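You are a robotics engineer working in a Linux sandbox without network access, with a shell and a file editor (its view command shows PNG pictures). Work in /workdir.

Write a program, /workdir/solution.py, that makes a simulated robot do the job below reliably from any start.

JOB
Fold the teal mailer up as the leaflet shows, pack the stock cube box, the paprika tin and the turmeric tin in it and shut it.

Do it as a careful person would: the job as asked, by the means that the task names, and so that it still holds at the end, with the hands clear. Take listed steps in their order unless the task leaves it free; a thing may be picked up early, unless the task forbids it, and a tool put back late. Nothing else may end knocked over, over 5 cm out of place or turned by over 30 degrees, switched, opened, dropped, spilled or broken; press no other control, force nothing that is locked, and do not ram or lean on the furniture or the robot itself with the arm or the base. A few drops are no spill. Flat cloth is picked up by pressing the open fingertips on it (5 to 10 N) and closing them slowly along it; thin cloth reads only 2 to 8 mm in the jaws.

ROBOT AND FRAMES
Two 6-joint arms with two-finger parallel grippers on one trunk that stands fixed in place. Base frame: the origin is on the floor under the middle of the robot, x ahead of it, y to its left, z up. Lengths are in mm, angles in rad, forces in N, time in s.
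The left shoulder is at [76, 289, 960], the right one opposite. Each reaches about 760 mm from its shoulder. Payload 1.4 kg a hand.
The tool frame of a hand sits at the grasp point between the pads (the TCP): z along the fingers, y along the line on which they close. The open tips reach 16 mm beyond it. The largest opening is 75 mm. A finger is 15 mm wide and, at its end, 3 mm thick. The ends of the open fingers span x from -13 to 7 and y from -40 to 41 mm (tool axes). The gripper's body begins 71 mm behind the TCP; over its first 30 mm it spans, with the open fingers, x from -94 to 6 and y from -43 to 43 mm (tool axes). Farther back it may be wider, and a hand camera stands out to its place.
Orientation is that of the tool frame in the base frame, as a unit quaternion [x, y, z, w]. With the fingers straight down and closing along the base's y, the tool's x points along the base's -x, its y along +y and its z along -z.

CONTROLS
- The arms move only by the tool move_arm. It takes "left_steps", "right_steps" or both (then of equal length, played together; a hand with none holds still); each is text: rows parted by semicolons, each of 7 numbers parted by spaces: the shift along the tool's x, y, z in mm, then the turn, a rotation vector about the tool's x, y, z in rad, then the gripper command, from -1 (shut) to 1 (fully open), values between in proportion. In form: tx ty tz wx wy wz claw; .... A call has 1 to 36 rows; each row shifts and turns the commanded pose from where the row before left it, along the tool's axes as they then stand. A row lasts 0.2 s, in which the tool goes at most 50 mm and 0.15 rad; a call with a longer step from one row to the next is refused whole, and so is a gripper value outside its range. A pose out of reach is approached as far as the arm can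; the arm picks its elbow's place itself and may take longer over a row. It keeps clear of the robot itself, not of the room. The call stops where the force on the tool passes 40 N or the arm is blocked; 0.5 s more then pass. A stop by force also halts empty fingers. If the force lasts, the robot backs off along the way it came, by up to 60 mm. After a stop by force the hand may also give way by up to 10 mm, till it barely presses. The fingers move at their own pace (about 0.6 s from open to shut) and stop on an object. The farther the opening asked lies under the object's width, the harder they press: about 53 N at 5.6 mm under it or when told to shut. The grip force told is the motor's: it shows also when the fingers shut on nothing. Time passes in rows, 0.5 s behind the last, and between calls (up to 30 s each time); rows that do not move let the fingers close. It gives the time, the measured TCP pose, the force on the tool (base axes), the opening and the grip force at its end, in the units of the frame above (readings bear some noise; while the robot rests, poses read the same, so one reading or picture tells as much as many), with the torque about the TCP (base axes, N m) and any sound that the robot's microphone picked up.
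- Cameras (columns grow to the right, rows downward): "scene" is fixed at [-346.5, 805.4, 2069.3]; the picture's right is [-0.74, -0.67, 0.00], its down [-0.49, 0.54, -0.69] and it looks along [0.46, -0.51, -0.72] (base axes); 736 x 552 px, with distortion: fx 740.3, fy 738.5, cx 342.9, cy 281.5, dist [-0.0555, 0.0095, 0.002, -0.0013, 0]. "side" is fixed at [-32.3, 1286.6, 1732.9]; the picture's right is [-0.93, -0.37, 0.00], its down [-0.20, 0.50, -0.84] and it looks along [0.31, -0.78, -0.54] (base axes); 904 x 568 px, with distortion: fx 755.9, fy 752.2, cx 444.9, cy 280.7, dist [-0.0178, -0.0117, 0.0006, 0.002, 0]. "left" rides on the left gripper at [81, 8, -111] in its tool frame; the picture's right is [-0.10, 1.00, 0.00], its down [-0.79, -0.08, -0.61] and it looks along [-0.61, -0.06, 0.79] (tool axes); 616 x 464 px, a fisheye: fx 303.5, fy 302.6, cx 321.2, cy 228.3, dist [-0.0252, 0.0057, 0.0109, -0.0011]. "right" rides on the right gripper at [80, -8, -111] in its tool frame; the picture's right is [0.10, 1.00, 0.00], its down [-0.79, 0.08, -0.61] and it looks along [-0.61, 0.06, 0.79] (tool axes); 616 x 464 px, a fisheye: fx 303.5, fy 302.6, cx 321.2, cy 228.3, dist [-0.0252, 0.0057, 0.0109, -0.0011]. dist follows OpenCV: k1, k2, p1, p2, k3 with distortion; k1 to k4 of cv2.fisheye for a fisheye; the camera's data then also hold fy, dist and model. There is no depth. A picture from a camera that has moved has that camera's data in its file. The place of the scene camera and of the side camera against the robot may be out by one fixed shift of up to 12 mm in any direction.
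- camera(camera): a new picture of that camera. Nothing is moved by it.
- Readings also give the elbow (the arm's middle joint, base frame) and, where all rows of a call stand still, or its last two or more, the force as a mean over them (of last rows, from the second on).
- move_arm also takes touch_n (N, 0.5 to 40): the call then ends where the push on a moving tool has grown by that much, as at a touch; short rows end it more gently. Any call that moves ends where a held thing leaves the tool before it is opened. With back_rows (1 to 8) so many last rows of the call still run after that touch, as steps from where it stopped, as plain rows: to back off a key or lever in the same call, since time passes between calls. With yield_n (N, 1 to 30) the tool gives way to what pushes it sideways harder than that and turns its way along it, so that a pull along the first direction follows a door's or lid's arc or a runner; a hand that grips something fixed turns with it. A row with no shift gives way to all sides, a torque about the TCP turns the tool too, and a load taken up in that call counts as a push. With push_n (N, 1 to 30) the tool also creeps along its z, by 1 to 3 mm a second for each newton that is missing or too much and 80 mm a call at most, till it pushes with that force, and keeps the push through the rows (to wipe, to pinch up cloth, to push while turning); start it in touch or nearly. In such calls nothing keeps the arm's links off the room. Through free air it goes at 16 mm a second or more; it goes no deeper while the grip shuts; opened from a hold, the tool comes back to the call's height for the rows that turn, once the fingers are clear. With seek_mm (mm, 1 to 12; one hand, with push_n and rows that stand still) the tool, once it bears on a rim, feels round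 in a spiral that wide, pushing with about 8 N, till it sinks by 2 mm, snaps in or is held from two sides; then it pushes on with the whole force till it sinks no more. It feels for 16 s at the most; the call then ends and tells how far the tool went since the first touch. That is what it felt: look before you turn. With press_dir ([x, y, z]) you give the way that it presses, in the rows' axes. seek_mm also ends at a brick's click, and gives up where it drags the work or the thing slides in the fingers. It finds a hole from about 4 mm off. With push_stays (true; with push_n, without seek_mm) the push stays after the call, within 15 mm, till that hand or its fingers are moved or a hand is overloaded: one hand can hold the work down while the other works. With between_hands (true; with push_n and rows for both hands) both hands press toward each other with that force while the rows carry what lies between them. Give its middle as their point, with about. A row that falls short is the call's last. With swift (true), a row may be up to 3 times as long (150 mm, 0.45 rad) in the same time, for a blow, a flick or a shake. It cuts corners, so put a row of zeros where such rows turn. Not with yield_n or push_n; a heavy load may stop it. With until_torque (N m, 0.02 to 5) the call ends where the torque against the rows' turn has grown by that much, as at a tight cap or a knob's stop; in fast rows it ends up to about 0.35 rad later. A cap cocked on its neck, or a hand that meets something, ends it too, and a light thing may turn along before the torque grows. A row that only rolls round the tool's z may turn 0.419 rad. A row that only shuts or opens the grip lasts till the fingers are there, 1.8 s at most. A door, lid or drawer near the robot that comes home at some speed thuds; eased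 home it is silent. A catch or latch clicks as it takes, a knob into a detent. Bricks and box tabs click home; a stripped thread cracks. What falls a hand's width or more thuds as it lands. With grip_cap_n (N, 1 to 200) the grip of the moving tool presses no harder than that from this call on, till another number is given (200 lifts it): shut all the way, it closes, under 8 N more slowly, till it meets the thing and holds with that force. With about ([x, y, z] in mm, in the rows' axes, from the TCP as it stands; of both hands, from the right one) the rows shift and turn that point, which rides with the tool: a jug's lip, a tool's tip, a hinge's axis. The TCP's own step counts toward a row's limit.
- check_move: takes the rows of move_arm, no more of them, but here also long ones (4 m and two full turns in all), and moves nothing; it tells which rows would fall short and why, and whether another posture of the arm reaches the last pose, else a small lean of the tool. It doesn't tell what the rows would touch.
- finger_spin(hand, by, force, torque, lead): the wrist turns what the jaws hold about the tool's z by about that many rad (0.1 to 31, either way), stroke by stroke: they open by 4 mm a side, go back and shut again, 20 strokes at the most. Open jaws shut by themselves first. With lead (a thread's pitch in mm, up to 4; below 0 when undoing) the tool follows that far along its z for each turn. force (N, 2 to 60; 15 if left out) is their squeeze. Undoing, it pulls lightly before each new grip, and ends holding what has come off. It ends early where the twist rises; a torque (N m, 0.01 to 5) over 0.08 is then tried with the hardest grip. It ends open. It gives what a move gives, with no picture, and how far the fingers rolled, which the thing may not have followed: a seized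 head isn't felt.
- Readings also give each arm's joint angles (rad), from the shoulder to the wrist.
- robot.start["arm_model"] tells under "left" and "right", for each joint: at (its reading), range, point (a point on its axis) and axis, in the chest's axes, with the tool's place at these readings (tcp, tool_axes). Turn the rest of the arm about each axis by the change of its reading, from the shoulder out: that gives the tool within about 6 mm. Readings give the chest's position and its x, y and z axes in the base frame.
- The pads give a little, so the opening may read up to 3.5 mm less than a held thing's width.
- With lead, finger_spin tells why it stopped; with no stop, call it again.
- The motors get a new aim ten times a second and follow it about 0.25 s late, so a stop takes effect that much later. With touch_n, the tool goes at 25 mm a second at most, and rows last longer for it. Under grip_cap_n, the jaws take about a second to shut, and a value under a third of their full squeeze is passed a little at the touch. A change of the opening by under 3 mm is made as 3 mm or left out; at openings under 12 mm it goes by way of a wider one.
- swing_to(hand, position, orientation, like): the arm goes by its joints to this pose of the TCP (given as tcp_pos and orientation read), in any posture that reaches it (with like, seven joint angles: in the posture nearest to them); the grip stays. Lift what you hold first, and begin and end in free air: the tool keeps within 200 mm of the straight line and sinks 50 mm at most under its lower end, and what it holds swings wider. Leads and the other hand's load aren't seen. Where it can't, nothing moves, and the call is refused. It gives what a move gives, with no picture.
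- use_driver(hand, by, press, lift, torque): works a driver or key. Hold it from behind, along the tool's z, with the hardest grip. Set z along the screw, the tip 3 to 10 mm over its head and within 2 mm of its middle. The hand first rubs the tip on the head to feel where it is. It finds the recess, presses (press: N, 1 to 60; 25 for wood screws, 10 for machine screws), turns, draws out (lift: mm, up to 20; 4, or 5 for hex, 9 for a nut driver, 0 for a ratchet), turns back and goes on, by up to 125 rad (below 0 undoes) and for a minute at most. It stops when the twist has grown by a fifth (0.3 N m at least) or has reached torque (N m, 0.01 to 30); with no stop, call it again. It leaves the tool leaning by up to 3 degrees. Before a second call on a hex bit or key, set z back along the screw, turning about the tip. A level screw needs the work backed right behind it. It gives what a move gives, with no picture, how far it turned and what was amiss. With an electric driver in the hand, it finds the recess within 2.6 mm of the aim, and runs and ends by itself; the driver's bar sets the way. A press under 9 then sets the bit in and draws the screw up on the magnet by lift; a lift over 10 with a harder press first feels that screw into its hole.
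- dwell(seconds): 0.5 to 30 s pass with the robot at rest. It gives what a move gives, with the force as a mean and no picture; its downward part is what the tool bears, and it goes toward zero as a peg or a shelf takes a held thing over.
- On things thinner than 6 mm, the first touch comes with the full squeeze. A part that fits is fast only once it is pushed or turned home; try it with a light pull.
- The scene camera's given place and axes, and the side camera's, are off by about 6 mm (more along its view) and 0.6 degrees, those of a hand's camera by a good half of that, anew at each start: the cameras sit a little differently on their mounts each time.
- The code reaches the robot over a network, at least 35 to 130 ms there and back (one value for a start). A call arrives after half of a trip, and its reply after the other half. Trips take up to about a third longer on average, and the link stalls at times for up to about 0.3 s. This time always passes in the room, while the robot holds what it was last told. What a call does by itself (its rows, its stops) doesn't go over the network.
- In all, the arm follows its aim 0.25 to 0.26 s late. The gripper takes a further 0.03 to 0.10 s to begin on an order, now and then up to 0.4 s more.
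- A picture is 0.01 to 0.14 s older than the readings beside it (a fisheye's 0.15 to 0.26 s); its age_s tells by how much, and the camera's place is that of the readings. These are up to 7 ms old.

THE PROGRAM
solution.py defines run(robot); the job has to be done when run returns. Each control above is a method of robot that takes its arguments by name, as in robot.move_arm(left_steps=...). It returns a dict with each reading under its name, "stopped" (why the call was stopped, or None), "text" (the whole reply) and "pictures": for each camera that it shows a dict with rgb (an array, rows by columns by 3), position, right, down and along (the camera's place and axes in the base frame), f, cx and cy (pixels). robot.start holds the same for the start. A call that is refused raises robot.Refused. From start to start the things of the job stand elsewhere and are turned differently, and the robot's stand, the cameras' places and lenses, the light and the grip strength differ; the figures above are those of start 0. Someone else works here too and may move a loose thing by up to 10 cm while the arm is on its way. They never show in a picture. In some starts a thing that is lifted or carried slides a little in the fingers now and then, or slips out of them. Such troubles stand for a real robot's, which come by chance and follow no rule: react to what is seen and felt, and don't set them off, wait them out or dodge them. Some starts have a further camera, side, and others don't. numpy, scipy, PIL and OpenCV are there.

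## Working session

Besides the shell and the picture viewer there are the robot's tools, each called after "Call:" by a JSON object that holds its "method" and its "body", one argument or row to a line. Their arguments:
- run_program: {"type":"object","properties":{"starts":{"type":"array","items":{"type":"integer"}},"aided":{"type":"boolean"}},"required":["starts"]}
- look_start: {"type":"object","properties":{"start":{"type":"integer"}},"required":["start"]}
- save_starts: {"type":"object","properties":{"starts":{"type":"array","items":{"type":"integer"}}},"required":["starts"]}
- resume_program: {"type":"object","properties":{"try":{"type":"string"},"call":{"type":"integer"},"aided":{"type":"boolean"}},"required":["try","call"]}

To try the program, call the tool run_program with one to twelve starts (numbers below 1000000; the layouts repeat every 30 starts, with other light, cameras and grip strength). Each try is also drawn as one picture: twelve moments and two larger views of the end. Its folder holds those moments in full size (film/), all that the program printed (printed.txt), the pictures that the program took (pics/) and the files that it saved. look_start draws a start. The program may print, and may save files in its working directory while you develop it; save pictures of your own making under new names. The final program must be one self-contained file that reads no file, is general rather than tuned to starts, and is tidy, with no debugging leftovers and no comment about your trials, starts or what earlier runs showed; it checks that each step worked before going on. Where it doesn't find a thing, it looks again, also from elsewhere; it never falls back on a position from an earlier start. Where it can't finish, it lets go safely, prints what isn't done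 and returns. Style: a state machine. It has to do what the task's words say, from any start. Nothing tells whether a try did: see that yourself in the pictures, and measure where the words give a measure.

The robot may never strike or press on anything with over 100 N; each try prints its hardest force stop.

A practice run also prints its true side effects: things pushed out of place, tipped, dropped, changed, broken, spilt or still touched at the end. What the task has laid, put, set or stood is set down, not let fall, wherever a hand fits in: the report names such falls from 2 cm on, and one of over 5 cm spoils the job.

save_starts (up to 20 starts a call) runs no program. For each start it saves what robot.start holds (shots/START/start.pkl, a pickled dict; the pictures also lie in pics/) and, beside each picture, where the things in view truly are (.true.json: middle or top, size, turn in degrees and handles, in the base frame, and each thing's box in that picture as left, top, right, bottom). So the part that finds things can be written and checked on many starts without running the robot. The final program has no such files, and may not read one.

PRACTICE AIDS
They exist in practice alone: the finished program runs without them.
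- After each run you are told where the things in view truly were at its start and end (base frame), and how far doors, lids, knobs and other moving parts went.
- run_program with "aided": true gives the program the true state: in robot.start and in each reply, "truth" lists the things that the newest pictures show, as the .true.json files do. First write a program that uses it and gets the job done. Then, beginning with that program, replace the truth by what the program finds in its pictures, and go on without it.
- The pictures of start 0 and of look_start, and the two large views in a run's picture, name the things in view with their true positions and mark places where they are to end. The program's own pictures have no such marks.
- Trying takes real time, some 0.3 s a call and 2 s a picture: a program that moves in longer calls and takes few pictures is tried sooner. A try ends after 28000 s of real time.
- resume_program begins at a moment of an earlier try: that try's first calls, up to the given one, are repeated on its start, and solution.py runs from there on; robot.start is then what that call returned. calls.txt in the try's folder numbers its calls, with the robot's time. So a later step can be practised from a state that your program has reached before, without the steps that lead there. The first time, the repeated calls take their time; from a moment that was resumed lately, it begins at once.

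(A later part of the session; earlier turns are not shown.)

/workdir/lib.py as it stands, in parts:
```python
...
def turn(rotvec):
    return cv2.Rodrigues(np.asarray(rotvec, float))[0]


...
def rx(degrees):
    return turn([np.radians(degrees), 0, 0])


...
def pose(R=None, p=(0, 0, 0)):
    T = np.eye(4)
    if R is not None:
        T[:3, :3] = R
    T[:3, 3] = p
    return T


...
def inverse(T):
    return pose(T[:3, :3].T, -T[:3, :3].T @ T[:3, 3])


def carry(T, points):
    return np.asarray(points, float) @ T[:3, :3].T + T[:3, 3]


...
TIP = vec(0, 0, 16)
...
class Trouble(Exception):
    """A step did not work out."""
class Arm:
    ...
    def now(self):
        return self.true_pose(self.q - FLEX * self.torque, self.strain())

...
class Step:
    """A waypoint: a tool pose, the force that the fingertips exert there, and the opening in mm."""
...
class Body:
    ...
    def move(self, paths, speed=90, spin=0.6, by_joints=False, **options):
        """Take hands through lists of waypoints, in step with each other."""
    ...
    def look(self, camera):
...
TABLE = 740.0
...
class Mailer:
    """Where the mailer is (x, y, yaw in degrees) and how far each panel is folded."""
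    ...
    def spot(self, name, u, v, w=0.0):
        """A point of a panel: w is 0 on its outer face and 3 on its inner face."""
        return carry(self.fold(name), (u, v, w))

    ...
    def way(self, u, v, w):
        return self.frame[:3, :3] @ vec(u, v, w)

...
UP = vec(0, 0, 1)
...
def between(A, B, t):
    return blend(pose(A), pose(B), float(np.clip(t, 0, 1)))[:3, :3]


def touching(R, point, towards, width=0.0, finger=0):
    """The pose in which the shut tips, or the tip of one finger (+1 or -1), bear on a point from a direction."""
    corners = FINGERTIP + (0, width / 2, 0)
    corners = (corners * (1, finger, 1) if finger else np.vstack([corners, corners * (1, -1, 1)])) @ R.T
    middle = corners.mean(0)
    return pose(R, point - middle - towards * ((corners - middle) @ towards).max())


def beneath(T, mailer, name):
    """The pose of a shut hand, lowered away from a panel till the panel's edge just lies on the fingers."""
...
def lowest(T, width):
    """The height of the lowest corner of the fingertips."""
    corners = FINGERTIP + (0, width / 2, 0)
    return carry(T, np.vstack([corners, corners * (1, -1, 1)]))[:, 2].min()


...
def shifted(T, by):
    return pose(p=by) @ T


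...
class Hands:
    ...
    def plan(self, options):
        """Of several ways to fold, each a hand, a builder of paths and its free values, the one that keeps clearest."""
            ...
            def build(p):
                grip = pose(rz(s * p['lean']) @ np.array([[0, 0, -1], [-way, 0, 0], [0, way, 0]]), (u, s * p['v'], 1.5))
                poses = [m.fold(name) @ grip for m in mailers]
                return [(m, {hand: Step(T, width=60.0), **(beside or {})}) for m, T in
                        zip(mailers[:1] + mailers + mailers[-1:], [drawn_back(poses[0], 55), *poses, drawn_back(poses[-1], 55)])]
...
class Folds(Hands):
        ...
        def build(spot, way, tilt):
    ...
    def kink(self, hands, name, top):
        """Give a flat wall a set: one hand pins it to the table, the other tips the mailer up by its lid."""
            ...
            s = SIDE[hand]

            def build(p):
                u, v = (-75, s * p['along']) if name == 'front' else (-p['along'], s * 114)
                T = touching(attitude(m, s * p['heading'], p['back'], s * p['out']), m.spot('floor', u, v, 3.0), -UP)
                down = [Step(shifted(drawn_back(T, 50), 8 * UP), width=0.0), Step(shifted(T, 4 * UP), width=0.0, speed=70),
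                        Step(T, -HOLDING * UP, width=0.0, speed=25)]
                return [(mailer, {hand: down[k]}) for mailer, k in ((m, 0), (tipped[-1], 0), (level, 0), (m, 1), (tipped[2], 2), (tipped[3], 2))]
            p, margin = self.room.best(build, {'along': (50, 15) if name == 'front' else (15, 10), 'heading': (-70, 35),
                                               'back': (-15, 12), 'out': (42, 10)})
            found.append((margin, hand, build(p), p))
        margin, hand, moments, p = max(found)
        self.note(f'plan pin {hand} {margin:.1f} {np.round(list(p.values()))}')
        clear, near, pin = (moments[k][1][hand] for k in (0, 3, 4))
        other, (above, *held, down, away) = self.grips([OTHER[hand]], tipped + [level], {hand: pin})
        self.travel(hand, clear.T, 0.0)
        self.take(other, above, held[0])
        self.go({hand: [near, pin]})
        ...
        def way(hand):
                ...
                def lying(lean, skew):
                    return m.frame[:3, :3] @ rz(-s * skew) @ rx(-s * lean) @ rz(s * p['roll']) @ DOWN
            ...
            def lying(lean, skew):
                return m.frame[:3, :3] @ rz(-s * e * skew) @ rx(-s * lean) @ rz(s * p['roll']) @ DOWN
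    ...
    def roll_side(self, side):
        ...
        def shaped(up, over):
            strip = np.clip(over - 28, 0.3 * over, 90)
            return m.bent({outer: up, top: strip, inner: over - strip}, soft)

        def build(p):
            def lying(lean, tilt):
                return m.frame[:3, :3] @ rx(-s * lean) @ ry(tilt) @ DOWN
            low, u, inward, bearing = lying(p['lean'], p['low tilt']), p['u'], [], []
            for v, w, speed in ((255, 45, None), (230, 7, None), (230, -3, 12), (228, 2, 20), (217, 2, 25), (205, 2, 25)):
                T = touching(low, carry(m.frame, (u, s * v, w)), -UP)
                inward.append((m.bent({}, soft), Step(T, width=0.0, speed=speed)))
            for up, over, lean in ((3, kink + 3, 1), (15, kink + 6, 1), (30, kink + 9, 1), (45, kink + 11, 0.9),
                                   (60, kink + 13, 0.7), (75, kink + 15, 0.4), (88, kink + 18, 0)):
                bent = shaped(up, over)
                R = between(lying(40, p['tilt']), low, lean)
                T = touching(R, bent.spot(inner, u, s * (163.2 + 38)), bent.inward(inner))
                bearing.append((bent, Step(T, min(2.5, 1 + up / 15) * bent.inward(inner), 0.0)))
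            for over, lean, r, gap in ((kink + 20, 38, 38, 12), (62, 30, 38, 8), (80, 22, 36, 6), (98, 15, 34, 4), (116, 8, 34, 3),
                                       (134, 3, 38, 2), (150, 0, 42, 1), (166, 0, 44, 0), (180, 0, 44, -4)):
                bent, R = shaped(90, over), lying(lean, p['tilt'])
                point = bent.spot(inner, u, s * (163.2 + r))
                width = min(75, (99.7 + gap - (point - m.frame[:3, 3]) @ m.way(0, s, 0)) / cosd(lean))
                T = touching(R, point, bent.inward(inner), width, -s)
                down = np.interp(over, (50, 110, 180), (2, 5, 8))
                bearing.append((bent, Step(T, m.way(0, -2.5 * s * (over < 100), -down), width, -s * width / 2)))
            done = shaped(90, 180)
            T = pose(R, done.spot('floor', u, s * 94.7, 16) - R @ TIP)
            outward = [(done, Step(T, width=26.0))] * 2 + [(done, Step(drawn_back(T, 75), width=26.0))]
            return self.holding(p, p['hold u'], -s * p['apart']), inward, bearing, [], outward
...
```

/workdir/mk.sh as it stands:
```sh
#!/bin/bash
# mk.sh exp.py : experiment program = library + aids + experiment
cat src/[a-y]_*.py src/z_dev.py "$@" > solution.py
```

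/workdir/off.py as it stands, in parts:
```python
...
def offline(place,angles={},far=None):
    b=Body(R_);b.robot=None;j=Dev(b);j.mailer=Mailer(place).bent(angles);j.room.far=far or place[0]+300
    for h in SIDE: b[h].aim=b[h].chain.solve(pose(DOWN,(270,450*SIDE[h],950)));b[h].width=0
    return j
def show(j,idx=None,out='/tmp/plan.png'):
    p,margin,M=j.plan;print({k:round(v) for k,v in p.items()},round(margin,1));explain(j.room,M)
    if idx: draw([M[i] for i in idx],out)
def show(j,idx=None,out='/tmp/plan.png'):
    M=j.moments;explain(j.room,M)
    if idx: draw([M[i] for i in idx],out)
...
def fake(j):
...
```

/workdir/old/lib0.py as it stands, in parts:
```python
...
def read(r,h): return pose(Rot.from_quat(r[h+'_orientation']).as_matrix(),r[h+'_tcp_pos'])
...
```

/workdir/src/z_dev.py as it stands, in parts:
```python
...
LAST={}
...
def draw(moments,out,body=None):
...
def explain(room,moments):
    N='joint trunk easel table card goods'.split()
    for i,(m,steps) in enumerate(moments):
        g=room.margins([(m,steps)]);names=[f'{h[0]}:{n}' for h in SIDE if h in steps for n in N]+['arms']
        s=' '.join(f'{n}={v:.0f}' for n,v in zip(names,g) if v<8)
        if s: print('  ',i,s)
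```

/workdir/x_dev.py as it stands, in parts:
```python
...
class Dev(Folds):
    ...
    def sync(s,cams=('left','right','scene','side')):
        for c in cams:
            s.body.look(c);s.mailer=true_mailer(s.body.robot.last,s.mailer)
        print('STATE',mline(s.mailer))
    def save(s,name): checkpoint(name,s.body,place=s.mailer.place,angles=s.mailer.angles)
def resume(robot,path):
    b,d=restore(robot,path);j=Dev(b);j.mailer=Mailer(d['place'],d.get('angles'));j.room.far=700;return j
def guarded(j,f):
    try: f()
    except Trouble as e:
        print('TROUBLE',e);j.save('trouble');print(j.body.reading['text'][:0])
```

```bash
cd /workdir; python3 - <<'E'
s=open('src/h_folds.py').read()
a=s.index("            for v, w, speed in ((255, 45, None)");b=s.index("            for over, lean, r, gap in")
s=s[:a]+'''            first = m.angles[outer] + 2
            for up in np.linspace(first, 88, int((88 - first) / 15) + 2):
                bent = shaped(up, kink + np.interp(up, (first, first + 15, 88), (0, 6, 18)))
                R = between(lying(40, p['tilt']), low, np.interp(up, (40, 88), (1, 0)))
                T = touching(R, bent.spot(inner, u, s * (163.2 + 38)), bent.inward(inner))
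                bearing.append((bent, Step(beneath(T, bent, inner), min(2.5, 1 + (up - first) / 15) * bent.inward(inner), 0.0)))
            T = shifted(bearing[0][1].T, -8 * m.inward(inner))
            T = shifted(T, max(0, TABLE + 5 - lowest(T, 0.0)) * UP)
            inward = [(m.bent({}, soft), Step(shifted(T, m.way(0, s * v, w)), width=0.0)) for v, w in ((45, 40), (30, 0), (0, 0))]
'''+s[b:]
open('src/h_folds.py','w').write(s)
E
cat src/[a-y]_*.py > lib.py; cat > /tmp/t.py <<'E'
exec(open('off.py').read())
A={'back':83,'front':82,'left wing':19,'left back ear':89,'right back ear':83,'left front ear':86,'right front ear':80}
j=fake(offline((440,49,0),A,700));j.kink(['right'],'right outer',32);show(j,[4])
j.roll_side('right');show(j)
E
python3 /tmp/t.py
cat > e.py <<'E'
def run(robot):
    j=resume(robot,'066_start11/ck_ears.pkl')
    def f():
        j.kink(['right'],'right outer',32);j.sync();j.save('kink')
        j.roll_side('right');j.sync();j.save('right')
    guarded(j,f)
E
./mk.sh x_dev.py e.py
```

```text
   plan pin right -6.7 [ 17. -65. -14.  45.]
   plan grip left -8.6 [69. 63.]Traceback (most recent call last):
  File "/tmp/t.py", line 3, in <module>
    j=fake(offline((440,49,0),A,700));j.kink(['right'],'right outer',32);show(j,[4])
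                                      ~~~~~~^^^^^^^^^^^^^^^^^^^^^^^^^^^^
  File "<string>", line 1160, in kink
  File "<string>", line 876, in go
  File "<string>", line 441, in move
Trouble: the left hand cannot reach [524. -19. 997.]
```

```bash
cd /workdir; cat > /tmp/t.py <<'E'
exec(open('off.py').read())
A={'back':83,'front':82,'left wing':19,'left back ear':89,'right back ear':83,'left front ear':86,'right front ear':80}
j=offline((440,49,0),A,700)
def g(h,ms,b): 
    explain(j.room,j.pinm);draw([j.pinm[1],j.pinm[5]],'/tmp/plan.png');sys.exit()
j.grips=g;b=j.room.best
def best(build,free,*a):
    p,m=b(build,free,*a);j.pinm=build(p);return p,m
j.room.best=best
j.kink(['right'],'right outer',32)
E
python3 /tmp/t.py
```

```text
   plan pin right -6.7 [ 17. -65. -14.  45.]
   3 r:card=5
   4 r:table=8 r:card=-7
   5 r:table=8 r:card=-7
```

View /tmp/plan.png

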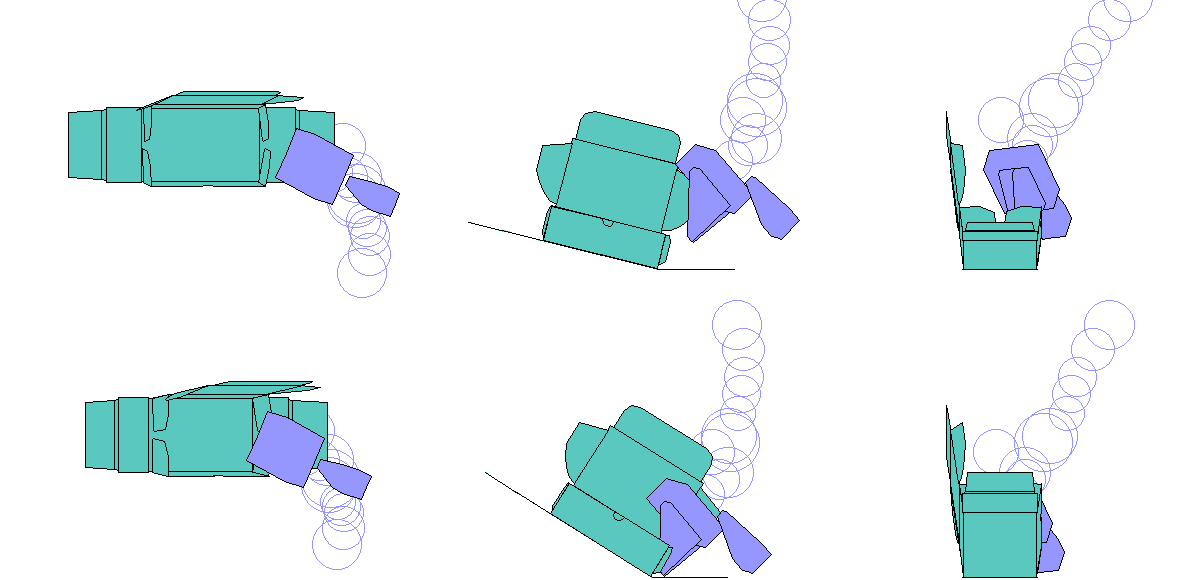

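```bash
cd /workdir; python3 - <<'E'
s=open('src/h_folds.py').read()
s=s.replace("(-p['along'], s * 114)","(-p['along'], s * 120)")
s=s.replace("""{'along': (50, 15) if name == 'front' else (15, 10), 'heading': (-70, 35),
                                               'back': (-15, 12), 'out': (42, 10)})""","""{'along': (55, 15) if name == 'front' else (10, 10), 'heading': (-80 if name == 'front' else 0, 30),
                                               'back': (-15, 12), 'out': (45, 8)})""")
open('src/h_folds.py','w').write(s)
E
cat src/[a-y]_*.py > lib.py; cat > /tmp/t.py <<'E'
exec(open('off.py').read())
A={'back':83,'front':82,'left wing':19,'left back ear':89,'right back ear':83,'left front ear':86,'right front ear':80}
j=fake(offline((440,49,0),A,700));j.kink(['right'],'right outer',27);show(j,[4])
j.roll_side('right');show(j)
E
python3 /tmp/t.py; sed -i "s/'right outer',32/'right outer',27/" e.py; ./mk.sh x_dev.py e.py
```

```text
   plan pin right 9.3 [ 11.   9. -20.  46.]
   plan grip left 0.7 [82. 43.]
   7 r:card=2
   8 r:card=2
   plan right 7.2 lean=46 low tilt=-7 tilt=-23 u=-3 hold u=-2 apart=31 hold heading=-52 hold back=-17 hold left=29
   1 l:card=7
   2 l:card=7
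   3 l:card=7
   4 l:card=7
   5 l:card=7
   6 l:card=7
   7 l:card=7
   8 l:card=7
   9 l:card=7
   10 l:card=7
   11 l:card=7
   12 l:card=7
   13 l:card=7
   14 l:card=7
   15 l:card=7
   16 l:card=7
   17 l:card=7
   18 l:card=7
   19 l:card=7
   20 l:card=7
```

Call:
{"method": "resume_program", "body": {
  "try": "066_start11",
  "call": 310,
  "aided": true
}}

```text
start 11: the program ran to its end; ended at 634 s after 44 calls; force stops 0; side effects: none; picture: runs/067_start11/film.png
truly, at the start (base frame, mm): teal mailer middle [364.0, 84.0, 741.0], turned -96.0 degrees; stock cube box middle [683.0, -249.0, 762.0], turned -71.0 degrees; teal mailer inside top [368.0, 84.0, 743.0], turned -96.0 degrees; paprika tin middle [603.0, -277.0, 762.0], turned -71.0 degrees; turmeric tin middle [523.0, -305.0, 762.0], turned -71.0 degrees; teal mailer front wall middle [277.0, 93.0, 741.0], turned to 0.0 degrees (shut 90.0, open 0.0); teal mailer right front ear middle [265.0, -27.0, 741.0], turned to -0.0 degrees (shut 90.0, open 0.0); teal mailer right outer wall middle [351.0, -43.0, 741.0], turned to -0.0 degrees (shut 90.0, open 0.0); teal mailer right wall top middle [347.0, -75.0, 741.0], turned to 0.0 degrees (shut 90.0, open 0.0); teal mailer right inner wall middle [344.0, -107.0, 741.0], turned to 0.0 degrees (shut 90.0, open 0.0); teal mailer left front ear middle [290.0, 214.0, 741.0], turned to -0.0 degrees (shut 90.0, open 0.0); teal mailer back wall middle [452.0, 75.0, 741.0], turned to -0.0 degrees (shut 90.0, open 0.0); teal mailer right back ear middle [437.0, -45.0, 741.0], turned to 0.0 degrees (shut 90.0, open 0.0); teal mailer left outer wall middle [377.0, 211.0, 741.0], turned to -0.0 degrees (shut 90.0, open 0.0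); teal mailer left wall top middle [381.0, 243.0, 741.0], turned to 0.0 degrees (shut 90.0, open 0.0); teal mailer left back ear middle [463.0, 195.0, 741.0], turned to 0.0 degrees (shut 90.0, open 0.0)
truly, at the end (base frame, mm): teal mailer middle [445.0, 50.0, 741.0], turned -90.0 degrees; stock cube box middle [683.0, -249.0, 762.0], turned -71.0 degrees; teal mailer inside top [449.0, 50.0, 743.0], turned -90.0 degrees; paprika tin middle [603.0, -277.0, 762.0], turned -71.0 degrees; turmeric tin middle [523.0, -305.0, 762.0], turned -71.0 degrees; teal mailer right inner wall middle [444.0, -58.0, 804.0], turned to 62.6 degrees (shut 90.0, open 0.0); teal mailer left front ear middle [409.0, 147.0, 772.0], turned to 85.5 degrees (shut 90.0, open 0.0); teal mailer right front ear middle [408.0, -49.0, 772.0], turned to 81.7 degrees (shut 90.0, open 0.0); teal mailer left back ear middle [481.0, 145.0, 772.0], turned to 89.2 degrees (shut 90.0, open 0.0); teal mailer right wall top middle [444.0, -85.0, 790.0], turned to 44.5 degrees (shut 90.0, open 0.0); teal mailer right outer wall middle [444.0, -67.0, 764.0], turned to 50.9 degrees (shut 90.0, open 0.0); teal mailer front wall middle [383.0, 50.0, 770.0], turned to 83.6 degrees (shut 90.0, open 0.0); teal mailer left outer wall middle [445.0, 177.0, 742.0], turned to 0.3 degrees (shut 90.0, open 0.0); teal mailer right back ear middle [480.0, -49.0, 772.0], turned to 83.0 degrees (shut 90.0, open 0.0); teal mailer left lid wing middle [510.0, 156.0, 858.0], turned to 19.5 degrees (shut 90.0, open 0.0); teal mailer back wall middle [507.0, 49.0, 770.0], turned to 83.7 degrees (shut 90.0, open 0.0)
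truly, parts that move: teal mailer front wall turns from 90 (shut) to 0 (open) degrees: 0 at the start, 0 to 86.9 on the way, 83.6 at the end; teal mailer right front ear turns from 90 (shut) to 0 (open) degrees: -0 at the start, -12.5 to 135.9 on the way, 81.7 at the end; teal mailer right outer wall turns from 90 (shut) to 0 (open) degrees: -0 at the start, -0 to 91 on the way, 50.9 at the end; teal mailer right wall top turns from 90 (shut) to 0 (open) degrees: 0 at the start, -0.1 to 81.2 on the way, 44.5 at the end; teal mailer right inner wall turns from 90 (shut) to 0 (open) degrees: 0 at the start, -0.1 to 110.7 on the way, 62.6 at the end; teal mailer left front ear turns from 90 (shut) to 0 (open) degrees: -0 at the start, -12.5 to 145.9 on the way, 85.5 at the end; teal mailer back wall turns from 90 (shut) to 0 (open) degrees: -0 at the start, -0 to 88.3 on the way, 83.7 at the end; teal mailer right back ear turns from 90 (shut) to 0 (open) degrees: 0 at the start, -32.4 to 141.7 on the way, 83 at the end
  plan pin right 9.3 [11 10 -23 46] M(440,49,-1) eLF=86 eRF=80 eRB=83 wL=20 
  plan grip left 0.3 [82 43] 
  took w2.3 M(440,49,742,-1) F=82 B=83 eRF=79 
  tipped F[-2.2 -2.8 15 ] M(440,48,757,-1,t9) oR=9 
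  tipped F[-2.4 -3.1 13.7] M(440,44,772,-1,t18) oR=18 
  tipped F[-2 -2.3 14.7] M(440,39,786,-1,t27) oR=27 
  held 
  free M(440,48,759,-1,t11) oR=10 
STATE (443.8,50.1,-0.0) F=82 B=83 flap=1 eLF=86 eRF=79 eLB=89 eRB=83 oR=10 wL=20
CHECKPOINT kink call 326
  plan right 7.6 lean=47 low tilt=-9 tilt=-24 u=-5 hold u=-2 apart=34 hold heading=-52 hold back=-15 hold left=28 M(444,50,0) eLB=89 
  1.0 lag[0 0 -2] P[0 0 1] H17 s0 
  2.0 lag[1 -4 -2] P[0 1 1] H15 s1 oR=22 tR=5 iR=4 
  3.0 lag[2 -5 -2] P[0 1 1] H16 s0 M(445,50,0) oR=34 tR=7 iR=6 
  4.0 lag[1 0 -1] P[0 1 1] H16 s0 oR=47 
  5.0 lag[0 -2 -2] P[0 1 1] H14 s0 F=80 eRF=82 eRB=84 oR=61 
  6.0 lag[0 -1 -0] P[0 1 -0] H15 s0 eRF=86 eRB=87 oR=74 
  7.0 lag[0 1 1] P[0 1 -0] H15 s1 eRF=89 eRB=89 oR=87 
  8.0 lag[2 1 5] P[0 2 -1] H15 s0 w33/33 eRF=90 eRB=90 oR=90 tR=8 iR=7 
  9.0 lag[2 1 2] P[0 2 -1] H15 s0 w54/53 eRF=94 eRB=95 oR=91 tR=41 iR=13 
  10.0 lag[1 -3 -0] P[1 3 -2] H15 s0 w54/52 eRF=95 eRB=96 tR=62 iR=12 
  11.0 lag[1 -7 -1] P[1 3 -4] H16 s0 w47/47 F=81 eRB=91 oR=90 tR=73 iR=21 
  12.0 lag[1 -2 3] P[1 0 -5] H16 s1 w43/43 F=82 eRF=94 eRB=90 tR=78 iR=43 
  13.0 lag[0 -1 7] P[1 0 -5] H14 s1 w39/39 F=83 B=84 eRF=89 eRB=89 oR=88 tR=80 iR=62 
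  14.0 lag[0 -2 8] P[1 0 -5] H15 s0 w32/32 tR=81 iR=74 
  15.0 lag[2 -3 8] P[0 1 -5] H15 s0 w21/21 F=84 oR=89 iR=86 
  16.0 lag[2 0 5] P[1 2 -5] H15 s0 w9/6 eRF=90 eRB=90 oR=90 tR=69 iR=111 
  held 
STATE (444.8,49.5,-0.4) F=84 B=84 flap=1 eLF=86 eRF=82 eLB=89 eRB=83 oR=51 tR=44 iR=63 wL=20
CHECKPOINT right call 354
```

```bash
cd /workdir; ls runs/067_start11/pics | head -30; ls *.png /tmp/*.png 2>/dev/null | head -40; cat top.py
```

```text
363_side.json
363_side.png
377_left.json
377_left.png
378_right.json
378_right.png
379_scene.json
379_scene.png
380_side.json
380_side.png
406_left.json
406_left.png
407_right.json
407_right.png
408_scene.json
408_scene.png
409_side.json
409_side.png
/tmp/a.png
/tmp/m.png
/tmp/plan.png
/tmp/top.png
/tmp/v.png
from lib import *
import pickle,json,glob
from PIL import Image,ImageDraw
tiles=[]
for s in range(30):
    st=pickle.load(open(f'shots/{s}/start.pkl','rb'));out=[]
    X,Y=np.meshgrid(np.arange(950,50,-3.5),np.arange(560,-480,-3.5),indexing='ij');P=np.stack([X,Y,X*0+741],-1);acc=[]
    for c in('scene','side'):
        v=View(st['pictures'][c]);px=v.project(P).astype(np.float32);acc.append(cv2.remap(v.rgb,px[...,0],px[...,1],cv2.INTER_LINEAR).astype(float))
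    a=np.where((acc[0].mean(2)>acc[1].mean(2))[...,None],acc[0],acc[0])
    a=np.where((acc[0].mean(2)<55)[...,None],acc[1],acc[0])
    im=Image.fromarray(a.astype(np.uint8));d=ImageDraw.Draw(im)
    for x in(200,400,600,800): d.line([(0,(950-x)/3.5),(8,(950-x)/3.5)],fill='red')
    d.line([(560/3.5,245),(560/3.5,257)],fill='red');d.ellipse([(560-100)/3.5-2,550/3.5-2,(560-100)/3.5+2,550/3.5+2],fill='red');d.text((2,2),str(s),fill='yellow');tiles.append(im)
w,h=tiles[0].size;W=Image.new('RGB',(w*6,h*5))
for k,t in enumerate(tiles): W.paste(t,(k%6*w,k//6*h))
W.save('/tmp/top.png');print(W.size)
names=set()
for f in glob.glob('shots/*/pics/*.true.json'): names|={t['name'] for t in json.load(open(f))['things']}
print([n for n in names if 'mailer' not in n])
```

```bash
cd /workdir; python3 - <<'E'
from PIL import Image
d='runs/067_start11/pics/'
a=[Image.open(d+n) for n in('378_right.png','407_right.png')]
W=Image.new('RGB',(1232,464));[W.paste(x,(616*i,0)) for i,x in enumerate(a)];W.save('/tmp/a.png')
E
ls runs/00[1-7]*/pics | head -50 | tr '\n' ' '
```

```text
runs/003_start4/pics: 000_left.json 000_left.png 000_right.json 000_right.png 000_scene.json 000_scene.png 000_side.json 000_side.png 020_left.json 020_left.png 023_left.json 023_left.png 026_left.json 026_left.png 027_side.json 027_side.png  runs/004_start0/pics: 000_left.json 000_left.png 000_right.json 000_right.png 000_scene.json 000_scene.png 000_side.json 000_side.png 003_left.json 003_left.png 006_left.json 006_left.png 008_left.json 008_left.png 011_left.json 011_left.png 013_left.json 013_left.png 016_left.json 016_left.png 018_left.json 018_left.png 020_left.json 020_left.png 023_left.json 023_left.png 025_left.json 025_left.png 027_left.json 027_left.png 030_left.json 
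```

View /tmp/a.png

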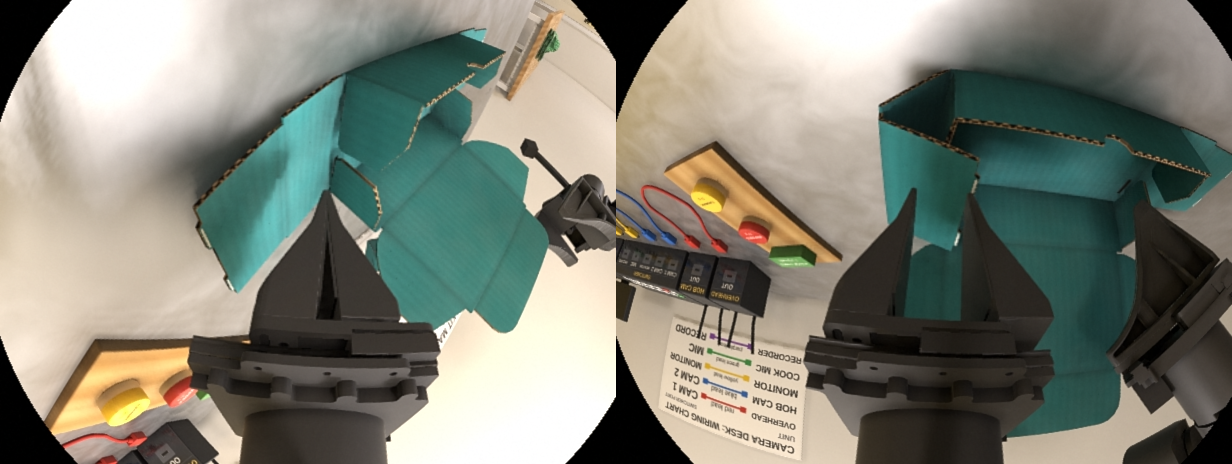

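```bash
cd /workdir; cat > e.py <<'E'
def run(robot):
    j=resume(robot,'067_start11/ck_kink.pkl');n=j.note
    def note(t):
        if t[:4]=='15.0':
            n(t);j.save('near');a=j.body['right'];T=a.meant;I=inverse(j.mailer.frame);w0=a.width
            def log(tag):
                print(tag,f"tip{carry(I@a.now,TIP)} w{a.width:.1f} F{I[:3,:3]@a.force}",[round(LAST['right '+k],1) for k in('outer wall','wall top','inner wall','front ear','back ear')],j.body.sounds)
            def go(dz,w,f,tag,lean=0,cap=25):
                P=shifted(T,j.mailer.way(0,-(w0-max(w,9))/2,dz));P=P@pose(p=(0,0,-10))@pose(rx(lean))@pose(p=(0,0,10))
                j.go({'right':[Step(P,(0,0,-f),w)]*2},speed=15,grip_cap_n=cap);log(tag)
            log('at');print(np.round(I[:3,:3]@a.now[:3,:3],2))
            for w in(18,15,12,9,6): go(0,w,2,w)
            for c in('left','side'): j.body.look(c)
            raise Trouble('x')
    j.note=note
    guarded(j,lambda:j.roll_side('right'))
E
./mk.sh x_dev.py e.py
```

```text
(no output)
```

Call:
{"method": "resume_program", "body": {
  "try": "067_start11",
  "call": 326,
  "aided": true
}}

```text
start 11: the program ran to its end; ended at 628 s after 21 calls; force stops 0; side effects: kit box right side is still touched; kit box right inner is still touched; picture: runs/068_start11/film.png
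truly, at the start (base frame, mm): teal mailer middle [364.0, 84.0, 741.0], turned -96.0 degrees; stock cube box middle [683.0, -249.0, 762.0], turned -71.0 degrees; teal mailer inside top [368.0, 84.0, 743.0], turned -96.0 degrees; paprika tin middle [603.0, -277.0, 762.0], turned -71.0 degrees; turmeric tin middle [523.0, -305.0, 762.0], turned -71.0 degrees; teal mailer front wall middle [277.0, 93.0, 741.0], turned to 0.0 degrees (shut 90.0, open 0.0); teal mailer right front ear middle [265.0, -27.0, 741.0], turned to -0.0 degrees (shut 90.0, open 0.0); teal mailer right outer wall middle [351.0, -43.0, 741.0], turned to -0.0 degrees (shut 90.0, open 0.0); teal mailer right wall top middle [347.0, -75.0, 741.0], turned to 0.0 degrees (shut 90.0, open 0.0); teal mailer right inner wall middle [344.0, -107.0, 741.0], turned to 0.0 degrees (shut 90.0, open 0.0); teal mailer left front ear middle [290.0, 214.0, 741.0], turned to -0.0 degrees (shut 90.0, open 0.0); teal mailer back wall middle [452.0, 75.0, 741.0], turned to -0.0 degrees (shut 90.0, open 0.0); teal mailer right back ear middle [437.0, -45.0, 741.0], turned to 0.0 degrees (shut 90.0, open 0.0); teal mailer left outer wall middle [377.0, 211.0, 741.0], turned to -0.0 degrees (shut 90.0, open 0.0); teal mailer left wall top middle [381.0, 243.0, 741.0], turned to 0.0 degrees (shut 90.0, open 0.0); teal mailer left back ear middle [463.0, 195.0, 741.0], turned to 0.0 degrees (shut 90.0, open 0.0)
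truly, at the end (base frame, mm): teal mailer middle [445.0, 45.0, 742.0], turned -90.0 degrees; stock cube box middle [683.0, -249.0, 762.0], turned -71.0 degrees; teal mailer inside top [449.0, 45.0, 743.0], turned -90.0 degrees; paprika tin middle [603.0, -277.0, 762.0], turned -71.0 degrees; turmeric tin middle [523.0, -305.0, 762.0], turned -71.0 degrees; teal mailer right inner wall middle [445.0, -43.0, 774.0], turned to 100.1 degrees (shut 90.0, open 0.0); teal mailer right outer wall middle [445.0, -54.0, 771.0], turned to 89.2 degrees (shut 90.0, open 0.0); teal mailer right front ear middle [409.0, -50.0, 772.0], turned to 89.4 degrees (shut 90.0, open 0.0); teal mailer right wall top middle [445.0, -51.0, 801.0], turned to 70.5 degrees (shut 90.0, open 0.0); teal mailer right back ear middle [481.0, -50.0, 772.0], turned to 89.4 degrees (shut 90.0, open 0.0); teal mailer left front ear middle [408.0, 142.0, 772.0], turned to 85.4 degrees (shut 90.0, open 0.0); teal mailer left back ear middle [480.0, 140.0, 772.0], turned to 89.2 degrees (shut 90.0, open 0.0); teal mailer front wall middle [383.0, 45.0, 770.0], turned to 84.1 degrees (shut 90.0, open 0.0); teal mailer back wall middle [507.0, 45.0, 771.0], turned to 84.1 degrees (shut 90.0, open 0.0); teal mailer left outer wall middle [444.0, 173.0, 742.0], turned to 0.2 degrees (shut 90.0, open 0.0); teal mailer left wall top middle [444.0, 205.0, 742.0], turned to -0.2 degrees (shut 90.0, open 0.0)
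truly, parts that move: teal mailer front wall turns from 90 (shut) to 0 (open) degrees: 0 at the start, 0 to 84.1 on the way, 84.1 at the end; teal mailer right front ear turns from 90 (shut) to 0 (open) degrees: -0 at the start, -0 to 95.3 on the way, 89.4 at the end; teal mailer right outer wall turns from 90 (shut) to 0 (open) degrees: -0 at the start, -0 to 91 on the way, 89.2 at the end; teal mailer right wall top turns from 90 (shut) to 0 (open) degrees: 0 at the start, -0.1 to 87.3 on the way, 70.5 at the end; teal mailer right inner wall turns from 90 (shut) to 0 (open) degrees: 0 at the start, -0.1 to 100.1 on the way, 100.1 at the end; teal mailer left front ear turns from 90 (shut) to 0 (open) degrees: -0 at the start, -0 to 85.5 on the way, 85.4 at the end; teal mailer back wall turns from 90 (shut) to 0 (open) degrees: -0 at the start, -0 to 84.1 on the way, 84.1 at the end; teal mailer right back ear turns from 90 (shut) to 0 (open) degrees: 0 at the start, 0 to 96.2 on the way, 89.4 at the end
  15.0 lag[2 -2 5] P[0 1 -5] H14 s0 w20/21 M(445,50,0) F=84 B=84 eLF=86 eRF=90 eLB=89 eRB=90 oR=90 tR=80 iR=87 
CHECKPOINT near call 346
at tip[ -6.6 -87.4  12.9] w20.4 F[2.1 4.  5.8] [90.2, 79.6, 86.8, 89.8, 89.8] []
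[[-0.9 -0.   0.4]
 [ 0.   1.   0. ]
 [-0.4  0.  -0.9]]
TROUBLE a hand met something: stopped in row 3 (right hand): the held thing left the tool; the commanded pose is now the measured one
CHECKPOINT trouble call 347
```

```bash
cd /workdir; cat > e.py <<'E'
def run(robot):
    j=resume(robot,'068_start11/ck_near.pkl');j.mailer=Mailer((445,50,0),j.mailer.angles)
    def f():
        a=j.body['right'];T=a.meant;I=inverse(j.mailer.frame);w0=20
        def log(tag):
            print(tag,f"tip{carry(I@a.now,TIP)} w{a.width:.1f} F{I[:3,:3]@a.force}",[round(LAST['right '+k],1) for k in('outer wall','wall top','inner wall')],j.body.sounds,(j.body.reading['stopped'] or '')[:50]);j.body.sounds.clear()
        def go(dz,w,f,tag,lean=0,cap=25):
            P=shifted(T,j.mailer.way(0,-(w0-max(w,9))/2,dz));c=carry(P,(0,0,-10));P=pose(p=c)@pose(turn(j.mailer.way(np.radians(lean),0,0)))@pose(p=-c)@P
            for k in range(3):
                if j.body.move({'right':[Step(P,(0,0,-f),w)]*2},speed=15,spin=.2,grip_cap_n=cap) or 'left the' not in j.body.reading['stopped']: break
            log(tag)
        go(0,14,2,'14');go(0,0,2,'shut');j.save('shut')
        for l in(-5,-10,-15,-20,-10,0,5,10,15,0): go(0,0,2,f'lean{l}',l)
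        go(0,13,0,'open');go(14,13,0,'up');go(14,0,0,'shut',cap=12)
        for f in(8,14,20): go(8,0,f,f'push{f}',cap=12)
        go(4,0,20,'more',cap=12)
    guarded(j,f)
E
./mk.sh x_dev.py e.py
```

```text
(no output)
```

Call:
{"method": "resume_program", "body": {
  "try": "068_start11",
  "call": 346,
  "aided": true
}}

```text
start 11: the program ran to its end; ended at 655 s after 20 calls; force stops 0; side effects: kit box right side is still touched; kit box right inner is still touched; picture: runs/069_start11/film.png
truly, at the start (base frame, mm): teal mailer middle [364.0, 84.0, 741.0], turned -96.0 degrees; stock cube box middle [683.0, -249.0, 762.0], turned -71.0 degrees; teal mailer inside top [368.0, 84.0, 743.0], turned -96.0 degrees; paprika tin middle [603.0, -277.0, 762.0], turned -71.0 degrees; turmeric tin middle [523.0, -305.0, 762.0], turned -71.0 degrees; teal mailer front wall middle [277.0, 93.0, 741.0], turned to 0.0 degrees (shut 90.0, open 0.0); teal mailer right front ear middle [265.0, -27.0, 741.0], turned to -0.0 degrees (shut 90.0, open 0.0); teal mailer right outer wall middle [351.0, -43.0, 741.0], turned to -0.0 degrees (shut 90.0, open 0.0); teal mailer right wall top middle [347.0, -75.0, 741.0], turned to 0.0 degrees (shut 90.0, open 0.0); teal mailer right inner wall middle [344.0, -107.0, 741.0], turned to 0.0 degrees (shut 90.0, open 0.0); teal mailer left front ear middle [290.0, 214.0, 741.0], turned to -0.0 degrees (shut 90.0, open 0.0); teal mailer back wall middle [452.0, 75.0, 741.0], turned to -0.0 degrees (shut 90.0, open 0.0); teal mailer right back ear middle [437.0, -45.0, 741.0], turned to 0.0 degrees (shut 90.0, open 0.0); teal mailer left outer wall middle [377.0, 211.0, 741.0], turned to -0.0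 degrees (shut 90.0, open 0.0); teal mailer left wall top middle [381.0, 243.0, 741.0], turned to 0.0 degrees (shut 90.0, open 0.0); teal mailer left back ear middle [463.0, 195.0, 741.0], turned to 0.0 degrees (shut 90.0, open 0.0)
truly, at the end (base frame, mm): teal mailer middle [446.0, 48.0, 745.0], turned -90.0 degrees; stock cube box middle [683.0, -249.0, 762.0], turned -71.0 degrees; teal mailer inside top [450.0, 48.0, 747.0], turned -90.0 degrees; paprika tin middle [603.0, -277.0, 762.0], turned -71.0 degrees; turmeric tin middle [523.0, -305.0, 762.0], turned -71.0 degrees; teal mailer right inner wall middle [447.0, -45.0, 772.0], turned to 101.0 degrees (shut 90.0, open 0.0); teal mailer right outer wall middle [447.0, -52.0, 771.0], turned to 89.7 degrees (shut 90.0, open 0.0); teal mailer right wall top middle [447.0, -49.0, 800.0], turned to 79.4 degrees (shut 90.0, open 0.0); teal mailer right front ear middle [413.0, -48.0, 770.0], turned to 89.5 degrees (shut 90.0, open 0.0); teal mailer right back ear middle [481.0, -48.0, 770.0], turned to 89.5 degrees (shut 90.0, open 0.0); teal mailer left back ear middle [480.0, 142.0, 777.0], turned to 89.1 degrees (shut 90.0, open 0.0); teal mailer left front ear middle [412.0, 144.0, 777.0], turned to 85.3 degrees (shut 90.0, open 0.0); teal mailer front wall middle [386.0, 47.0, 774.0], turned to 87.7 degrees (shut 90.0, open 0.0); teal mailer back wall middle [507.0, 47.0, 774.0], turned to 87.6 degrees (shut 90.0, open 0.0); teal mailer left outer wall middle [446.0, 175.0, 750.0], turned to -0.4 degrees (shut 90.0, open 0.0); teal mailer right lid wing middle [512.0, -65.0, 857.0], turned to 0.1 degrees (shut 90.0, open 0.0)
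truly, parts that move: teal mailer front wall turns from 90 (shut) to 0 (open) degrees: 0 at the start, 0 to 87.7 on the way, 87.7 at the end; teal mailer right front ear turns from 90 (shut) to 0 (open) degrees: -0 at the start, -0 to 95.3 on the way, 89.5 at the end; teal mailer right outer wall turns from 90 (shut) to 0 (open) degrees: -0 at the start, -0 to 91 on the way, 89.7 at the end; teal mailer right wall top turns from 90 (shut) to 0 (open) degrees: 0 at the start, 0 to 87.3 on the way, 79.4 at the end; teal mailer right inner wall turns from 90 (shut) to 0 (open) degrees: 0 at the start, -0.1 to 110 on the way, 101 at the end; teal mailer left front ear turns from 90 (shut) to 0 (open) degrees: -0 at the start, -0 to 85.5 on the way, 85.3 at the end; teal mailer back wall turns from 90 (shut) to 0 (open) degrees: -0 at the start, -0 to 87.6 on the way, 87.6 at the end; teal mailer right back ear turns from 90 (shut) to 0 (open) degrees: 0 at the start, 0 to 96.2 on the way, 89.5 at the end
14 tip[ -8.  -90.5  13.5] w13.0 F[ 3.2  1.9 -1.7] [89.5, 70.3, 104.8] [] 
shut tip[ -7.5 -92.7  13.6] w8.8 F[4.7 4.9 0.3] [89.9, 70.0, 110.0] [] 
CHECKPOINT shut call 349
lean-5 tip[ -7.3 -92.4  14.7] w9.0 F[-3.3 -3.8  1.6] [90.4, 72.4, 107.8] [] 
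lean-10 tip[ -5.5 -92.5  20.6] w9.7 F[-3.8 -7.2  3.4] [90.4, 74.1, 106.1] [] 
lean-15 tip[ -3.8 -92.5  27.2] w11.1 F[-5.  -7.3  6.3] [90.5, 77.8, 102.5] [] 
lean-20 tip[ -2.6 -92.4  28.4] w12.0 F[-5.  -7.7  6. ] [90.5, 79.6, 100.8] ['heard: click, click'] 
lean-10 tip[ -3.9 -93.9  17. ] w9.2 F[2.2 2.5 0. ] [90.4, 79.5, 100.9] [] 
lean0 tip[ -6.2 -97.1  13.4] w8.8 F[ 3.3  3.1 -0.9] [89.7, 79.3, 101.1] [] 
lean5 tip[  -7.  -100.    13.3] w9.4 F[ 4.4  4.  -0.5] [89.6, 79.2, 101.1] [] 
lean10 tip[  -7.4 -103.3   12.8] w9.9 F[1.2 3.5 0.3] [89.6, 79.0, 101.3] [] 
lean15 tip[  -7.2 -104.2   13. ] w11.1 F[3.4 4.9 1.5] [89.5, 77.8, 101.4] [] 
lean0 tip[  -8.5 -100.5   12.3] w9.0 F[-2.9 -4.2  1.5] [89.7, 78.8, 101.5] [] 
open tip[ -7.1 -95.9  15.2] w13.0 F[-3.1 -2.6  0.4] [89.6, 78.2, 100.9] [] 
up tip[ -4.7 -95.3  31. ] w13.0 F[ 0.5 -0.5 -2.5] [89.6, 78.2, 100.9] [] 
shut tip[ -3.4 -97.2  31.5] w9.0 F[ 3.6  3.8 -0.1] [89.7, 79.3, 101.0] [] 
push8 tip[ -3.1 -96.6  30.9] w9.0 F[-0.3 -0.2 14.1] [89.7, 79.3, 101.0] [] 
push14 tip[ -2.4 -95.4  31.2] w9.0 F[-2.2 -0.8 19.7] [89.7, 79.4, 101.0] [] 
push20 tip[ -1.  -94.6  29. ] w9.4 F[-3.8 -2.2 25.3] [89.7, 79.4, 101.0] [] 
more tip[ -0.5 -94.8  24.8] w9.4 F[-6.  -3.7 26. ] [89.7, 79.4, 101.0] []
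```

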